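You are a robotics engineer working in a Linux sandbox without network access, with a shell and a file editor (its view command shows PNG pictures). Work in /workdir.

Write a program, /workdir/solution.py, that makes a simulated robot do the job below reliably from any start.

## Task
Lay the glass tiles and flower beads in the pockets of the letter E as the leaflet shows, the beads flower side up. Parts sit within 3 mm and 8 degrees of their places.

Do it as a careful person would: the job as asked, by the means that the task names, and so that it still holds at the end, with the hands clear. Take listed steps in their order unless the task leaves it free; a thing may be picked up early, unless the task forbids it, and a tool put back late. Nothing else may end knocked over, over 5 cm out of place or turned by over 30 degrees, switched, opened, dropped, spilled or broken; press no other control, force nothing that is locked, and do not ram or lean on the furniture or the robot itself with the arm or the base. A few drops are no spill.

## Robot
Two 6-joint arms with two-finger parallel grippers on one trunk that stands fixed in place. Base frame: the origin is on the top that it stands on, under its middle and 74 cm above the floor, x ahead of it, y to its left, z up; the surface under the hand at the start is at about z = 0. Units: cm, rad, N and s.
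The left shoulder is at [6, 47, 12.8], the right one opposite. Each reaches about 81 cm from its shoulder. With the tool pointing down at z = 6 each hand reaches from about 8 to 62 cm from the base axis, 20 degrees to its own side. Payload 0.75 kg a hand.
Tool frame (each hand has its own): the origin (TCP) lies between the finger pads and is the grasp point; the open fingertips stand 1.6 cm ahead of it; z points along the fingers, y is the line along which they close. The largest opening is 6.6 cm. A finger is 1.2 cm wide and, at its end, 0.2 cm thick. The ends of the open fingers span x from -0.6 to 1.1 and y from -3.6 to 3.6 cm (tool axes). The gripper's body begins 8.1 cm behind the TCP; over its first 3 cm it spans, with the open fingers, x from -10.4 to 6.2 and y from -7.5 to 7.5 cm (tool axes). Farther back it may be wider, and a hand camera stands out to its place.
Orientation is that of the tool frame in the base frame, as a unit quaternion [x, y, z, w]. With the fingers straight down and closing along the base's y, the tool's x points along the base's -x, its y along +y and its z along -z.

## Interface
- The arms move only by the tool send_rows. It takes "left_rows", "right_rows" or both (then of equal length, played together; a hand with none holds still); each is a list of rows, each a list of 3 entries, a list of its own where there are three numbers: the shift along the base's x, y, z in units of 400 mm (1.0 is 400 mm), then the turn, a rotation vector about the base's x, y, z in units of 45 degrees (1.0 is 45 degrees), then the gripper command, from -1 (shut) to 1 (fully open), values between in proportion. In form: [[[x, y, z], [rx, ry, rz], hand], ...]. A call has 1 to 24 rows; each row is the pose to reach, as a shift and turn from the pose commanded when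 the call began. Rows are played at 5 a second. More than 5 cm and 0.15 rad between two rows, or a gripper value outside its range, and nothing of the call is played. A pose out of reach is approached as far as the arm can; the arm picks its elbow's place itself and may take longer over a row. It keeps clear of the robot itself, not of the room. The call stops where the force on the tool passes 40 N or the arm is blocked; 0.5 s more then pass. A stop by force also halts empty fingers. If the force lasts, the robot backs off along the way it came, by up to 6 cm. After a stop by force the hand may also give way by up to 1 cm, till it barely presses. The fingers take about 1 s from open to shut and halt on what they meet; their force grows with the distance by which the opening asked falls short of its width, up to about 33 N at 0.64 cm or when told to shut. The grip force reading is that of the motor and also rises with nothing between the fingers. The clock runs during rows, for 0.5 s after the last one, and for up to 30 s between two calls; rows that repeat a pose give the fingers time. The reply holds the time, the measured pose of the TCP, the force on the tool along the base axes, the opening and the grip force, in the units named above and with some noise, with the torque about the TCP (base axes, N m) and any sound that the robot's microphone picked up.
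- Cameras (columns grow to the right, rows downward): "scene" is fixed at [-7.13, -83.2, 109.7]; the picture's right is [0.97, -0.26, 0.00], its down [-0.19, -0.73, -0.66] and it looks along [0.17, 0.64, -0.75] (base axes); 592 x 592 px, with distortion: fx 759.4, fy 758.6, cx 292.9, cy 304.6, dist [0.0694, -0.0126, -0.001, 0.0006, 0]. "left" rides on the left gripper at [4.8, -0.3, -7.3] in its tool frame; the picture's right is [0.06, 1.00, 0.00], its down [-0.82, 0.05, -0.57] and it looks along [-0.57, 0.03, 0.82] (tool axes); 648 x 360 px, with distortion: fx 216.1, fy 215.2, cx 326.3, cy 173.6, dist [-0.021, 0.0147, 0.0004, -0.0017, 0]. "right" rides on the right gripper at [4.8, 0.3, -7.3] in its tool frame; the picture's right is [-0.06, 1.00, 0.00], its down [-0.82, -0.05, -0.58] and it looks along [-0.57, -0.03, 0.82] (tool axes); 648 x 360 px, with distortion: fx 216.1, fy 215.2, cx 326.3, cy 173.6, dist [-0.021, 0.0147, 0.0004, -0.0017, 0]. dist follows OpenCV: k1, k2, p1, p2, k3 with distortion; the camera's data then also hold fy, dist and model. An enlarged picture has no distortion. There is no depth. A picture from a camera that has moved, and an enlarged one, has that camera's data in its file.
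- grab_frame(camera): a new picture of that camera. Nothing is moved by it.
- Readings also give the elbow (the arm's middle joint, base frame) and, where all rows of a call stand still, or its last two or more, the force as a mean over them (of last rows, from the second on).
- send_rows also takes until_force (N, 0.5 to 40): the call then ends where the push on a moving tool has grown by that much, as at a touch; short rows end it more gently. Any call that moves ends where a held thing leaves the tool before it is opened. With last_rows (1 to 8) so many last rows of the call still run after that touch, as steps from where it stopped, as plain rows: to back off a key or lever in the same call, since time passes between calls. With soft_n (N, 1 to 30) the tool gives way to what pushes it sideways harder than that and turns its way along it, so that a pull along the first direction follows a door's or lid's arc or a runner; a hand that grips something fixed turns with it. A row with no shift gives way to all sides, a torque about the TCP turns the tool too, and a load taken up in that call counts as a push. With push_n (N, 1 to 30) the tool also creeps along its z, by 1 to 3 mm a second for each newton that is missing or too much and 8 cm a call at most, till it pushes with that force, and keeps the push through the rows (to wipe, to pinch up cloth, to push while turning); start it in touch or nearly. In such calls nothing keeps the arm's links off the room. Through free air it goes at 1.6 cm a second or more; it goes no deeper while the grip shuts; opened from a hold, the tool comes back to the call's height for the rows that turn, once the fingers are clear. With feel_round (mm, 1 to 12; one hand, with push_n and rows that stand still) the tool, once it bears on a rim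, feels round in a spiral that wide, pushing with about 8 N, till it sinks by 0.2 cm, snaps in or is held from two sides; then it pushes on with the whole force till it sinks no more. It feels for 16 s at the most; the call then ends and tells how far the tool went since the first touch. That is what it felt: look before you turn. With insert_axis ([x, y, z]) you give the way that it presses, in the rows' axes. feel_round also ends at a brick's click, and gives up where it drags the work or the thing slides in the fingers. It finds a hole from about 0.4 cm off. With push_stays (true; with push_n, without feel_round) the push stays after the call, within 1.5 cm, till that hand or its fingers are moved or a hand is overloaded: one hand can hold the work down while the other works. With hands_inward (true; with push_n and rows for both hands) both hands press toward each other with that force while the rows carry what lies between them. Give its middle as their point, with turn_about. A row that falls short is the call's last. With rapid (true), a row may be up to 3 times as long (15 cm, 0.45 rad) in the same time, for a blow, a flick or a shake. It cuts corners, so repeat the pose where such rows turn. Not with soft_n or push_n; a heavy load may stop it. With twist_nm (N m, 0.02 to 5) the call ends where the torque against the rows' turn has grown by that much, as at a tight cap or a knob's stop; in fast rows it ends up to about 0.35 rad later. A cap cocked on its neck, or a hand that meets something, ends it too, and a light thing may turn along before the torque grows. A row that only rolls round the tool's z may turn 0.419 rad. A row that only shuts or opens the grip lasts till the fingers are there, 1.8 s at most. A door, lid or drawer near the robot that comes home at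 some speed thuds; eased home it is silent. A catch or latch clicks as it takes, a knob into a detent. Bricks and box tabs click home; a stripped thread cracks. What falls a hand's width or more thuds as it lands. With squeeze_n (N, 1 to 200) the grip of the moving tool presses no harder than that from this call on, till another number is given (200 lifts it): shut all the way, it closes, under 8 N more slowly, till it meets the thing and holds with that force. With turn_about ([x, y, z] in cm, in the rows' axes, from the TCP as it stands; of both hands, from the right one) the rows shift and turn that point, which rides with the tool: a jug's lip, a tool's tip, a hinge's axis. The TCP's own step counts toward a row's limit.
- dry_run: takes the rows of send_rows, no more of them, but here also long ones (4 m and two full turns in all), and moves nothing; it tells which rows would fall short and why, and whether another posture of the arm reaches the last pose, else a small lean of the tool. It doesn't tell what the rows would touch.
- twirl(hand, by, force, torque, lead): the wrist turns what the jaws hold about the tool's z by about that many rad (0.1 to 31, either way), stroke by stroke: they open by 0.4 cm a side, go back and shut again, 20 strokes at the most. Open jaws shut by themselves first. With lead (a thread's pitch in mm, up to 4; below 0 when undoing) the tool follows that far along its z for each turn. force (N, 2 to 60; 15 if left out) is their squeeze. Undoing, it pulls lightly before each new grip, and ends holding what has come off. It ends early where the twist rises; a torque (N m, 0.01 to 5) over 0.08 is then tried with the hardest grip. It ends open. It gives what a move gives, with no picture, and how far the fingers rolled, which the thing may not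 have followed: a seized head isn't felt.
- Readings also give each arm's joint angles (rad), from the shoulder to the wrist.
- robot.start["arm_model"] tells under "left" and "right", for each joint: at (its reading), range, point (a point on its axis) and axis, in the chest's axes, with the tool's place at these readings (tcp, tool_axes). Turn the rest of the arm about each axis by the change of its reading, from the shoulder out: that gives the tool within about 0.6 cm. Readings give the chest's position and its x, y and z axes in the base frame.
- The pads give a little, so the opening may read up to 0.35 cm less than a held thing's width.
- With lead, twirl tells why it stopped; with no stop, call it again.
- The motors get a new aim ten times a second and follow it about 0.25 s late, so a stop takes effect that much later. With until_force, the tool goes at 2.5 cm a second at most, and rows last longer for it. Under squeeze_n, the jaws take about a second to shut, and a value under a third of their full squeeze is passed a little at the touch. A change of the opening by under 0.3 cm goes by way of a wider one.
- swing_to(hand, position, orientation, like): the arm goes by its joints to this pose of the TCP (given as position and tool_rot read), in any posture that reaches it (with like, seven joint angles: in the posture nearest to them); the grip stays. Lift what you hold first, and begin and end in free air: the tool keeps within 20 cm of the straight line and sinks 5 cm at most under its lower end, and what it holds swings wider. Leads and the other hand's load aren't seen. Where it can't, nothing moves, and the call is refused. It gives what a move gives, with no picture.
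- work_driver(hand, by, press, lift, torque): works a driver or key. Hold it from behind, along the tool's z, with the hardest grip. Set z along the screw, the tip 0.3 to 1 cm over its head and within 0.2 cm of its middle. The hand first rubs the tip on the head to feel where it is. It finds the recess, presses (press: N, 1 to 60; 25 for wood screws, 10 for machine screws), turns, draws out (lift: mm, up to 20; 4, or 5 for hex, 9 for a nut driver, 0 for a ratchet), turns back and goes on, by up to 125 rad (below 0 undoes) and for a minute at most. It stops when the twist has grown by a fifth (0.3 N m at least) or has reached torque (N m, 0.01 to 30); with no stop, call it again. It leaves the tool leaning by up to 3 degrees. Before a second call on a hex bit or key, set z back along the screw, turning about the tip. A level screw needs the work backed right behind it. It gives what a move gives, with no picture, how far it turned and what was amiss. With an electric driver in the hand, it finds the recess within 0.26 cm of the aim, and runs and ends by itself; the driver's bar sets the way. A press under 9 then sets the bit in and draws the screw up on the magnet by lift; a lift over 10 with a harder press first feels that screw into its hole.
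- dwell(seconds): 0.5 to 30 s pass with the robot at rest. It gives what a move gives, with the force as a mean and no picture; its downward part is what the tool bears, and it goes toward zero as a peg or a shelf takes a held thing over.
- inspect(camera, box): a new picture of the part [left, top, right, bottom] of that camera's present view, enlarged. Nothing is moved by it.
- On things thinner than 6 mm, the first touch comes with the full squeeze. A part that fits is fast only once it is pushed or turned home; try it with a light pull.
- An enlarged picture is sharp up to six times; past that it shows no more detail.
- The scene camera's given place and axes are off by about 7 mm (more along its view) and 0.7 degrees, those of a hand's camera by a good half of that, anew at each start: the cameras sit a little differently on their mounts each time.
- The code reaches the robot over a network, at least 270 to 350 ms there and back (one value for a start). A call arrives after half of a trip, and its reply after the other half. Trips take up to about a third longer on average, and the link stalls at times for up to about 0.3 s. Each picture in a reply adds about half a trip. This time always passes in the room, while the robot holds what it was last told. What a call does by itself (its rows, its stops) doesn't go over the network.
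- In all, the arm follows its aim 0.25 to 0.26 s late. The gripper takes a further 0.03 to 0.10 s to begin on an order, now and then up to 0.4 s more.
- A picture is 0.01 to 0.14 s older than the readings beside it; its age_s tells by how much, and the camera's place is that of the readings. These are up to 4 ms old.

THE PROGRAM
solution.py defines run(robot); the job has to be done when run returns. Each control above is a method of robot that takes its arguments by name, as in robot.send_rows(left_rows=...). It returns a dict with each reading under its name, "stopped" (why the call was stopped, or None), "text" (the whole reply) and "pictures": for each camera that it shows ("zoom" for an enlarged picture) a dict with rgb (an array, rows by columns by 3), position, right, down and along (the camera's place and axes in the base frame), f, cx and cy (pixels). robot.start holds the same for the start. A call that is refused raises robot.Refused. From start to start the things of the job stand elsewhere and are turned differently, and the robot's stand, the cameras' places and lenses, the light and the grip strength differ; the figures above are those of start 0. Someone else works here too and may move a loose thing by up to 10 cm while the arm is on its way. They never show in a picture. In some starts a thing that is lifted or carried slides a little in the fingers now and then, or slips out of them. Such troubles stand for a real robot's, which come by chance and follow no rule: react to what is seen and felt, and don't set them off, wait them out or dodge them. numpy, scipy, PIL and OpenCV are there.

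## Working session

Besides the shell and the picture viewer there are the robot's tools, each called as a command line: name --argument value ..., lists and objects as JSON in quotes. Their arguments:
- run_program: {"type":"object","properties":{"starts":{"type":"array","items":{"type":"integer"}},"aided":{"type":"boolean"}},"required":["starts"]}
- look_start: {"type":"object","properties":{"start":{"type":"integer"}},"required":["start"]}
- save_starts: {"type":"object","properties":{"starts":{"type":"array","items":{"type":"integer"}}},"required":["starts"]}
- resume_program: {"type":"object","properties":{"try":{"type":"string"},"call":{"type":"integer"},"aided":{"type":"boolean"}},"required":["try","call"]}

Start 0 reads:
clock: 0.0
left_position: [28.22, 5.71, 27.19]
left_tool_rot: [0.004, 1.0, 0.007, -0.003]
left_ft_force: [1.1, 0.3, 0.2]
left_ft_torque: [0.07, 0.02, -0.02]
left_grip_width: 6.59
left_grasp_force: 0.0
left_joint angles: [1.077, 0.476, 0.0, 0.738, -0.002, 1.943, 1.07]
left_elbow: [14.99, 30.19, 36.71]
right_position: [31.99, -14.88, 27.27]
right_tool_rot: [-0.002, 1.0, -0.006, -0.004]
right_ft_force: [-0.1, -0.6, 0.0]
right_ft_torque: [-0.03, 0.01, -0.03]
right_grip_width: 6.59
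right_grasp_force: 0.1
right_joint angles: [0.892, 0.218, 0.0, 1.136, -0.002, 1.801, 0.887]
right_elbow: [13.71, -37.4, 40.79]
chest position: [0.01, -0.01, 12.79]
chest axes: [[1.0, -0.0002, 0.0], [0.0002, 1.0, 0.0], [0.0, 0.0, 1.0]]
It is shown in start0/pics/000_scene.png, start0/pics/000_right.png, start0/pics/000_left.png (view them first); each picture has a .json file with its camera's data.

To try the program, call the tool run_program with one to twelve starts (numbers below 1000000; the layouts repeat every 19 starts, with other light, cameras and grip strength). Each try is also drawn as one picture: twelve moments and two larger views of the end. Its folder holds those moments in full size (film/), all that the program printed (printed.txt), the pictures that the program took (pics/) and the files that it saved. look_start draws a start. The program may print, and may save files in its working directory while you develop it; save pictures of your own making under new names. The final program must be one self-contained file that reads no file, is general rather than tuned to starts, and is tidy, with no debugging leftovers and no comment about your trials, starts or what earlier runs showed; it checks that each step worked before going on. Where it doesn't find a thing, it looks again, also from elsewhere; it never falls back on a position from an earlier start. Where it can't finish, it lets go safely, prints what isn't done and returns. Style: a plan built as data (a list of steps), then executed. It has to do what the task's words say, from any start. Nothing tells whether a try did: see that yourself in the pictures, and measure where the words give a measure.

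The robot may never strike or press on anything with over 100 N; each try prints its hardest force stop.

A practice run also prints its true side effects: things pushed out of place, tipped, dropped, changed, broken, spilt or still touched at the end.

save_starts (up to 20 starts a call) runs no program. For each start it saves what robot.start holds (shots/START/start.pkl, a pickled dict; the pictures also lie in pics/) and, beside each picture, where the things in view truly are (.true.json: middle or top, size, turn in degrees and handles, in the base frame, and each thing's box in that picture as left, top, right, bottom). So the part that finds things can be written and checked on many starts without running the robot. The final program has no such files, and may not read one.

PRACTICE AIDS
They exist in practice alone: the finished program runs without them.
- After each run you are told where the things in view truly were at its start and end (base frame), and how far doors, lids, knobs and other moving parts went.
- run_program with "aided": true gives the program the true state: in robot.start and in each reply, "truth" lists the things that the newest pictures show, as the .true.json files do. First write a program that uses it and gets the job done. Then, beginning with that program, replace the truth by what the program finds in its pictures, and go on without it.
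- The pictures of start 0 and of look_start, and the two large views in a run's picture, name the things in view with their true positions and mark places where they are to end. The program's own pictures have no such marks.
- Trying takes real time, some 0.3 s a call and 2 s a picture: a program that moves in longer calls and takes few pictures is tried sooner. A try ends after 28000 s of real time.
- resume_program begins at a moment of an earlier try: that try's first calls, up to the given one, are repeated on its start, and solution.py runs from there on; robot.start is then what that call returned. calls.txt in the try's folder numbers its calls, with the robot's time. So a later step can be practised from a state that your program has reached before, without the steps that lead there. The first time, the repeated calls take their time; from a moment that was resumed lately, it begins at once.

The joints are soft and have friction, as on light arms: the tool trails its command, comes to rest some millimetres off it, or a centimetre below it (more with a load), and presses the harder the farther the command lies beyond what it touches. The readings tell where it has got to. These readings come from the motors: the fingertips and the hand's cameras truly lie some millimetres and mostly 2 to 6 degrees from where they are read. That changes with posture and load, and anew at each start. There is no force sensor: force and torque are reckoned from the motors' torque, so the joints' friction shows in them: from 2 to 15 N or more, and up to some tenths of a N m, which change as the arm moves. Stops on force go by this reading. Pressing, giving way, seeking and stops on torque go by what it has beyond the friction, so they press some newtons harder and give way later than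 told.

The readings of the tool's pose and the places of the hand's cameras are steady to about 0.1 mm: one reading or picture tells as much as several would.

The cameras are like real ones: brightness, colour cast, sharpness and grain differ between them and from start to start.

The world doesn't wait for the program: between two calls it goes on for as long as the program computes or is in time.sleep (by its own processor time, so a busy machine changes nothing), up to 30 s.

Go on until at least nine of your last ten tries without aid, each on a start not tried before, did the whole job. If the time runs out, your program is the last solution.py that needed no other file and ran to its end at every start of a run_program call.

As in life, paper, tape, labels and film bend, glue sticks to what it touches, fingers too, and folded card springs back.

```bash
cd /workdir; ls -laR . | head -50; for f in start0/pics/*.json; do echo $f; cat $f; echo; done; nproc; free -g; python3 -c "import cv2, scipy, numpy; print(cv2.__version__, scipy.__version__, numpy.__version__)"
```

```text
.:
total 16
drwxr-xr-x  4 agent agent 4096 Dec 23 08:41 .
drwxr-xr-x 22 root  root  4096 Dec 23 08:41 ..
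drwxr-xr-x  2 agent agent 4096 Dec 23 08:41 pics
drwxr-xr-x  3 agent agent 4096 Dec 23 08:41 start0

./pics:
total 8
drwxr-xr-x 2 agent agent 4096 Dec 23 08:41 .
drwxr-xr-x 4 agent agent 4096 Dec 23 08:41 ..

./start0:
total 12
drwxr-xr-x 3 agent agent 4096 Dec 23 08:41 .
drwxr-xr-x 4 agent agent 4096 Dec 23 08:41 ..
drwxr-xr-x 2 agent agent 4096 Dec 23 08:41 pics

./start0/pics:
total 1216
drwxr-xr-x 2 agent agent   4096 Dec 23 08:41 .
drwxr-xr-x 3 agent agent   4096 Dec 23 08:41 ..
-rw-r--r-- 1 agent agent    271 Jan  1  1970 000_left.json
-rw-r--r-- 1 agent agent 355208 Jan  1  1970 000_left.png
-rw-r--r-- 1 agent agent    276 Jan  1  1970 000_right.json
-rw-r--r-- 1 agent agent 293362 Jan  1  1970 000_right.png
-rw-r--r-- 1 agent agent    272 Jan  1  1970 000_scene.json
-rw-r--r-- 1 agent agent 572788 Jan  1  1970 000_scene.png
start0/pics/000_left.json
{"position": [23.55, 5.33, 34.4], "right": [-0.0501, 0.9987, 0.0125], "down": [0.8201, 0.0341, 0.5712], "along": [0.5699, 0.0389, -0.8208], "f": 216.1, "cx": 326.3, "cy": 173.6, "fy": 215.2, "dist": [-0.021, 0.0147, 0.0004, -0.0017, 0], "model": "radial", "age_s": 0.048}
start0/pics/000_right.json
{"position": [27.21, -14.47, 34.57], "right": [0.0583, 0.9982, -0.0138], "down": [0.8212, -0.0402, 0.5691], "along": [0.5676, -0.0446, -0.8221], "f": 216.1, "cx": 326.3, "cy": 173.6, "fy": 215.2, "dist": [-0.021, 0.0147, 0.0004, -0.0017, 0], "model": "radial", "age_s": 0.027}
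start0/pics/000_scene.json
{"position": [-7.13, -83.2, 109.7], "right": [0.9669, -0.2552, 0.0], "down": [-0.1919, -0.727, -0.6593], "along": [0.1683, 0.6375, -0.7519], "f": 759.4, "cx": 292.9, "cy": 304.6, "fy": 758.6, "dist": [0.0694, -0.0126, -0.001, 0.0006, 0], "model": "radial", "age_s": 0.025}
2
               total        used        free      shared  buff/cache   available
Mem:               3           0           3           0           0           3
Swap:              0           0           0
4.12.0 1.16.1 2.3.5
```

View /workdir/start0/pics/000_scene.png

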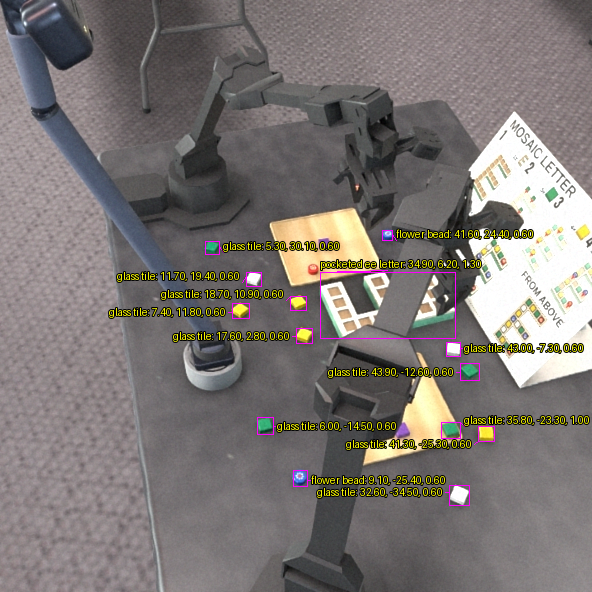

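View /workdir/start0/pics/000_right.png

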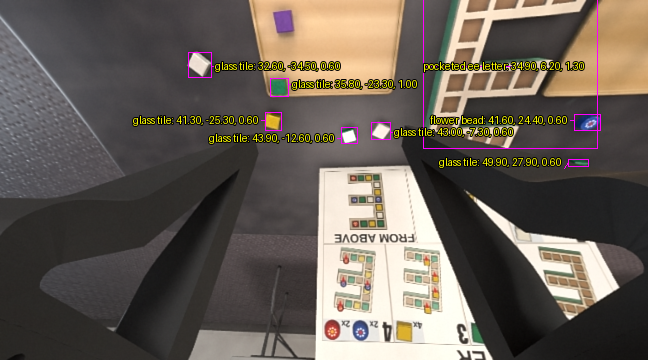

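View /workdir/start0/pics/000_left.png

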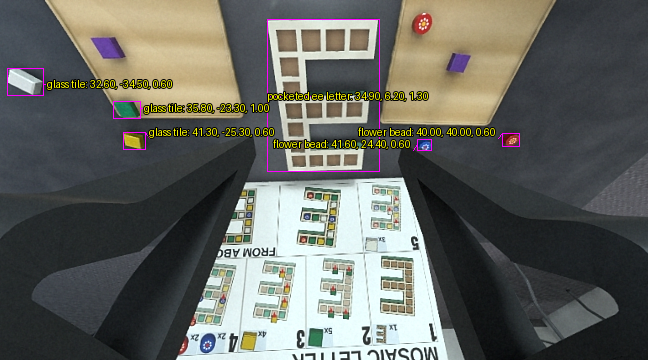

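save_starts --starts '[0,1,2,3,4,5,6,7,8,9,10,11,12,13,14,15,16,17,18]'

```text
shots/0: start.pkl, pics/000_scene.true.json, pics/000_right.true.json, pics/000_left.true.json
shots/1: start.pkl, pics/000_scene.true.json, pics/000_right.true.json, pics/000_left.true.json
shots/2: start.pkl, pics/000_scene.true.json, pics/000_right.true.json, pics/000_left.true.json
shots/3: start.pkl, pics/000_scene.true.json, pics/000_right.true.json, pics/000_left.true.json
shots/4: start.pkl, pics/000_scene.true.json, pics/000_right.true.json, pics/000_left.true.json
shots/5: start.pkl, pics/000_scene.true.json, pics/000_right.true.json, pics/000_left.true.json
shots/6: start.pkl, pics/000_scene.true.json, pics/000_right.true.json, pics/000_left.true.json
shots/7: start.pkl, pics/000_scene.true.json, pics/000_right.true.json, pics/000_left.true.json
shots/8: start.pkl, pics/000_scene.true.json, pics/000_right.true.json, pics/000_left.true.json
shots/9: start.pkl, pics/000_scene.true.json, pics/000_right.true.json, pics/000_left.true.json
shots/10: start.pkl, pics/000_scene.true.json, pics/000_right.true.json, pics/000_left.true.json
shots/11: start.pkl, pics/000_scene.true.json, pics/000_right.true.json, pics/000_left.true.json
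shots/12: start.pkl, pics/000_scene.true.json, pics/000_right.true.json, pics/000_left.true.json
shots/13: start.pkl, pics/000_scene.true.json, pics/000_right.true.json, pics/000_left.true.json
shots/14: start.pkl, pics/000_scene.true.json, pics/000_right.true.json, pics/000_left.true.json
shots/15: start.pkl, pics/000_scene.true.json, pics/000_right.true.json, pics/000_left.true.json
shots/16: start.pkl, pics/000_scene.true.json, pics/000_right.true.json, pics/000_left.true.json
shots/17: start.pkl, pics/000_scene.true.json, pics/000_right.true.json, pics/000_left.true.json
shots/18: start.pkl, pics/000_scene.true.json, pics/000_right.true.json, pics/000_left.true.json
```

```bash
cd /workdir; ls shots/0 shots/0/pics; cat shots/0/pics/000_scene.true.json; echo; python3 -c "
import pickle
d=pickle.load(open('shots/0/start.pkl','rb'))
for k,v in d.items():
    if k=='pictures':
        for c,p in v.items(): print(c,{kk:(vv.shape if hasattr(vv,'shape') else vv) for kk,vv in p.items()})
    else: print(k,':',v)
"
```

```text
shots/0:
pics
start.pkl

shots/0/pics:
000_left.json
000_left.png
000_left.true.json
000_right.json
000_right.png
000_right.true.json
000_scene.json
000_scene.png
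000_scene.true.json
{"time_s": 0.0, "things": [{"name": "pocketed ee letter", "centre": [34.9, 6.2, 1.3], "size": [13.2, 22.2, 2.5], "yaw": 92.0, "tilt": 0, "foot_top_z": [0.0, 2.5], "box": [320, 272, 455, 338]}, {"name": "glass tile", "centre": [49.9, 27.9, 0.6], "size": [2.2, 2.2, 1.2], "yaw": -94.0, "tilt": 0, "foot_top_z": [0.0, 1.2]}, {"name": "glass tile", "centre": [7.4, 11.8, 0.6], "size": [2.2, 2.2, 1.2], "yaw": 34.0, "tilt": 0, "foot_top_z": [0.0, 1.2], "box": [232, 303, 249, 318]}, {"name": "glass tile", "centre": [5.3, 30.1, 0.6], "size": [2.2, 2.2, 1.2], "yaw": -34.0, "tilt": 0, "foot_top_z": [0.0, 1.2], "box": [205, 241, 219, 254]}, {"name": "flower bead", "centre": [40.0, 40.0, 0.6], "size": [2.2, 2.2, 1.2], "yaw": 62.0, "tilt": 0, "foot_top_z": [0.0, 1.2]}, {"name": "glass tile", "centre": [11.7, 19.4, 0.6], "size": [2.2, 2.2, 1.2], "yaw": -35.0, "tilt": 0, "foot_top_z": [0.0, 1.2], "box": [246, 272, 261, 286]}, {"name": "glass tile", "centre": [18.7, 10.9, 0.6], "size": [2.2, 2.2, 1.2], "yaw": 106.0, "tilt": 0, "foot_top_z": [0.0, 1.2], "box": [290, 296, 306, 310]}, {"name": "flower bead", "centre": [41.6, 24.4, 0.6], "size": [2.2, 2.2, 1.2], "yaw": 133.0, "tilt": 0, "foot_top_z": [0.0, 1.2], "box": [382, 230, 392, 240]}, {"name": "glass tile", "centre": [43.0, -7.3, 0.6], "size": [2.2, 2.2, 1.2], "yaw": -26.0, "tilt": 0, "foot_top_z": [0.0, 1.2], "box": [446, 342, 460, 356]}, {"name": "glass tile", "centre": [6.0, -14.5, 0.6], "size": [2.2, 2.2, 1.2], "yaw": -180.0, "tilt": 0, "foot_top_z": [0.0, 1.2], "box": [257, 417, 273, 434]}, {"name": "flower bead", "centre": [9.1, -25.4, 0.6], "size": [2.2, 2.2, 1.2], "yaw": -110.0, "tilt": 0, "foot_top_z": [0.0, 1.2], "box": [293, 470, 307, 486]}, {"name": "glass tile", "centre": [41.3, -25.3, 0.6], "size": [2.2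, 2.2, 1.2], "yaw": 72.0, "tilt": 0, "foot_top_z": [0.0, 1.2], "box": [478, 426, 494, 441]}, {"name": "glass tile", "centre": [32.6, -34.5, 0.6], "size": [2.2, 2.2, 1.2], "yaw": 47.0, "tilt": 0, "foot_top_z": [0.0, 1.2], "box": [449, 485, 469, 505]}, {"name": "glass tile", "centre": [43.9, -12.6, 0.6], "size": [2.2, 2.2, 1.2], "yaw": -72.0, "tilt": 0, "foot_top_z": [0.0, 1.2], "box": [460, 363, 479, 380]}, {"name": "glass tile", "centre": [17.6, 2.8, 0.6], "size": [2.2, 2.2, 1.2], "yaw": 50.0, "tilt": 0, "foot_top_z": [0.0, 1.2], "box": [296, 328, 312, 343]}, {"name": "glass tile", "centre": [35.8, -23.3, 1.0], "size": [2.2, 2.2, 1.2], "yaw": -179.0, "tilt": 0, "foot_top_z": [0.4, 1.6], "box": [441, 422, 460, 438]}]}
stopped : None
text : clock: 0.0
left_position: [28.22, 5.71, 27.19]
left_tool_rot: [0.004, 1.0, 0.007, -0.003]
left_ft_force: [1.1, 0.3, 0.2]
left_ft_torque: [0.07, 0.02, -0.02]
left_grip_width: 6.59
left_grasp_force: 0.0
left_joint angles: [1.077, 0.476, 0.0, 0.738, -0.002, 1.943, 1.07]
left_elbow: [14.99, 30.19, 36.71]
right_position: [31.99, -14.88, 27.27]
right_tool_rot: [-0.002, 1.0, -0.006, -0.004]
right_ft_force: [-0.1, -0.6, 0.0]
right_ft_torque: [-0.03, 0.01, -0.03]
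right_grip_width: 6.59
right_grasp_force: 0.1
right_joint angles: [0.892, 0.218, 0.0, 1.136, -0.002, 1.801, 0.887]
right_elbow: [13.71, -37.4, 40.79]
chest position: [0.01, -0.01, 12.79]
chest axes: [[1.0, -0.0002, 0.0], [0.0002, 1.0, 0.0], [0.0, 0.0, 1.0]]
clock : 0.0
left_position : [28.22, 5.71, 27.19]
left_tool_rot : [0.004, 1.0, 0.007, -0.003]
left_ft_force : [1.1, 0.3, 0.2]
left_ft_torque : [0.07, 0.02, -0.02]
left_grip_width : 6.59
left_grasp_force : 0.0
left_joint angles : [1.077, 0.476, 0.0, 0.738, -0.002, 1.943, 1.07]
left_elbow : [14.99, 30.19, 36.71]
right_position : [31.99, -14.88, 27.27]
right_tool_rot : [-0.002, 1.0, -0.006, -0.004]
right_ft_force : [-0.1, -0.6, 0.0]
right_ft_torque : [-0.03, 0.01, -0.03]
right_grip_width : 6.59
right_grasp_force : 0.1
right_joint angles : [0.892, 0.218, 0.0, 1.136, -0.002, 1.801, 0.887]
right_elbow : [13.71, -37.4, 40.79]
chest position : [0.01, -0.01, 12.79]
chest axes : [[1.0, -0.0002, 0.0], [0.0002, 1.0, 0.0], [0.0, 0.0, 1.0]]
scene {'position': (3,), 'right': (3,), 'down': (3,), 'along': (3,), 'f': 759.4, 'cx': 292.9, 'cy': 304.6, 'fy': 758.6, 'dist': (5,), 'model': 'radial', 'age_s': 0.025, 'rgb': (592, 592, 3)}
right {'position': (3,), 'right': (3,), 'down': (3,), 'along': (3,), 'f': 216.1, 'cx': 326.3, 'cy': 173.6, 'fy': 215.2, 'dist': (5,), 'model': 'radial', 'age_s': 0.027, 'rgb': (360, 648, 3)}
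left {'position': (3,), 'right': (3,), 'down': (3,), 'along': (3,), 'f': 216.1, 'cx': 326.3, 'cy': 173.6, 'fy': 215.2, 'dist': (5,), 'model': 'radial', 'age_s': 0.048, 'rgb': (360, 648, 3)}
arm_model : {'left': {'at': [1.07739, 0.477, 0.0, 0.73793, -0.00105, 1.94168, 1.06954], 'range': [[-3.05433, 3.05433], [-1.81514, 1.22173], [0.0, 0.0], [0.03491, 3.10669], [-3.05433, 3.05433], [-1.8326, 2.19911], [-3.05433, 3.05433]], 'point': [[6.0, 47.0, -4.8], [6.0, 47.0, 0.0], [6.0, 47.0, 0.0], [15.03, 30.21, 23.92], [23.91, 13.7, 30.89], [28.35, 5.45, 34.37], [28.29, 5.59, 23.9]], 'axis': [[0.0, 0.0, -1.0], [0.8807, 0.4737, 0.0], [0.0, 0.0, 0.0], [0.8807, 0.4737, 0.0], [-0.444, 0.8255, -0.3484], [0.8805, 0.474, 0.001], [0.0062, -0.0138, 0.9999]], 'slides': [False, False, False, False, False, False, False], 'tcp': [28.23, 5.72, 14.4], 'tool_axes': [[-1.0, 0.0066, 0.0055], [0.0067, 0.9999, 0.0137], [-0.0054, 0.0138, -0.9999]]}, 'right': {'at': [0.89134, 0.21852, 0.0, 1.13673, -0.00087, 1.80135, 0.8861], 'range': [[-3.05433, 3.05433], [-1.81514, 1.22173], [0.0, 0.0], [0.03491, 3.10669], [-3.05433, 3.05433], [-1.8326, 2.19911], [-3.05433, 3.05433]], 'point': [[6.0, -47.0, -4.8], [6.0, -47.0, 0.0], [6.0, -47.0, 0.0], [13.74, -37.42, 28.0], [26.02, -22.22, 32.28], [32.16, -14.62, 34.42], [32.06, -14.75, 23.95]], 'axis': [[0.0, 0.0, 1.0], [-0.7779, 0.6284, 0.0], [0.0, 0.0, 0.0], [-0.7779, 0.6284, 0.0], [0.6139, 0.7599, 0.214], [-0.7778, 0.6286, -0.0009], [-0.0087, -0.0122, -0.9999]], 'slides': [False, False, False, False, False, False, False], 'tcp': [31.99, -14.87, 14.45], 'tool_axes': [[-1.0, -0.0042, 0.008], [-0.0043, 0.9999, -0.0121], [-0.0079, -0.0122, -0.9999]]}}
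```

```bash
cd /workdir; python3 -c "
import cv2,numpy as np
ims=[cv2.imread(f'shots/{i}/pics/000_scene.png') for i in range(19)]
print([i.shape for i in ims])
for k in range(0,19,6):
    sub=ims[k:k+6]
    while len(sub)<6: sub.append(np.zeros_like(ims[0]))
    cv2.imwrite(f'pics/scenes{k}.png',np.vstack([np.hstack(sub[:3]),np.hstack(sub[3:])]))
"
```

```text
[(592, 592, 3), (592, 592, 3), (592, 592, 3), (592, 592, 3), (592, 592, 3), (592, 592, 3), (592, 592, 3), (592, 592, 3), (592, 592, 3), (592, 592, 3), (592, 592, 3), (592, 592, 3), (592, 592, 3), (592, 592, 3), (592, 592, 3), (592, 592, 3), (592, 592, 3), (592, 592, 3), (592, 592, 3)]
```

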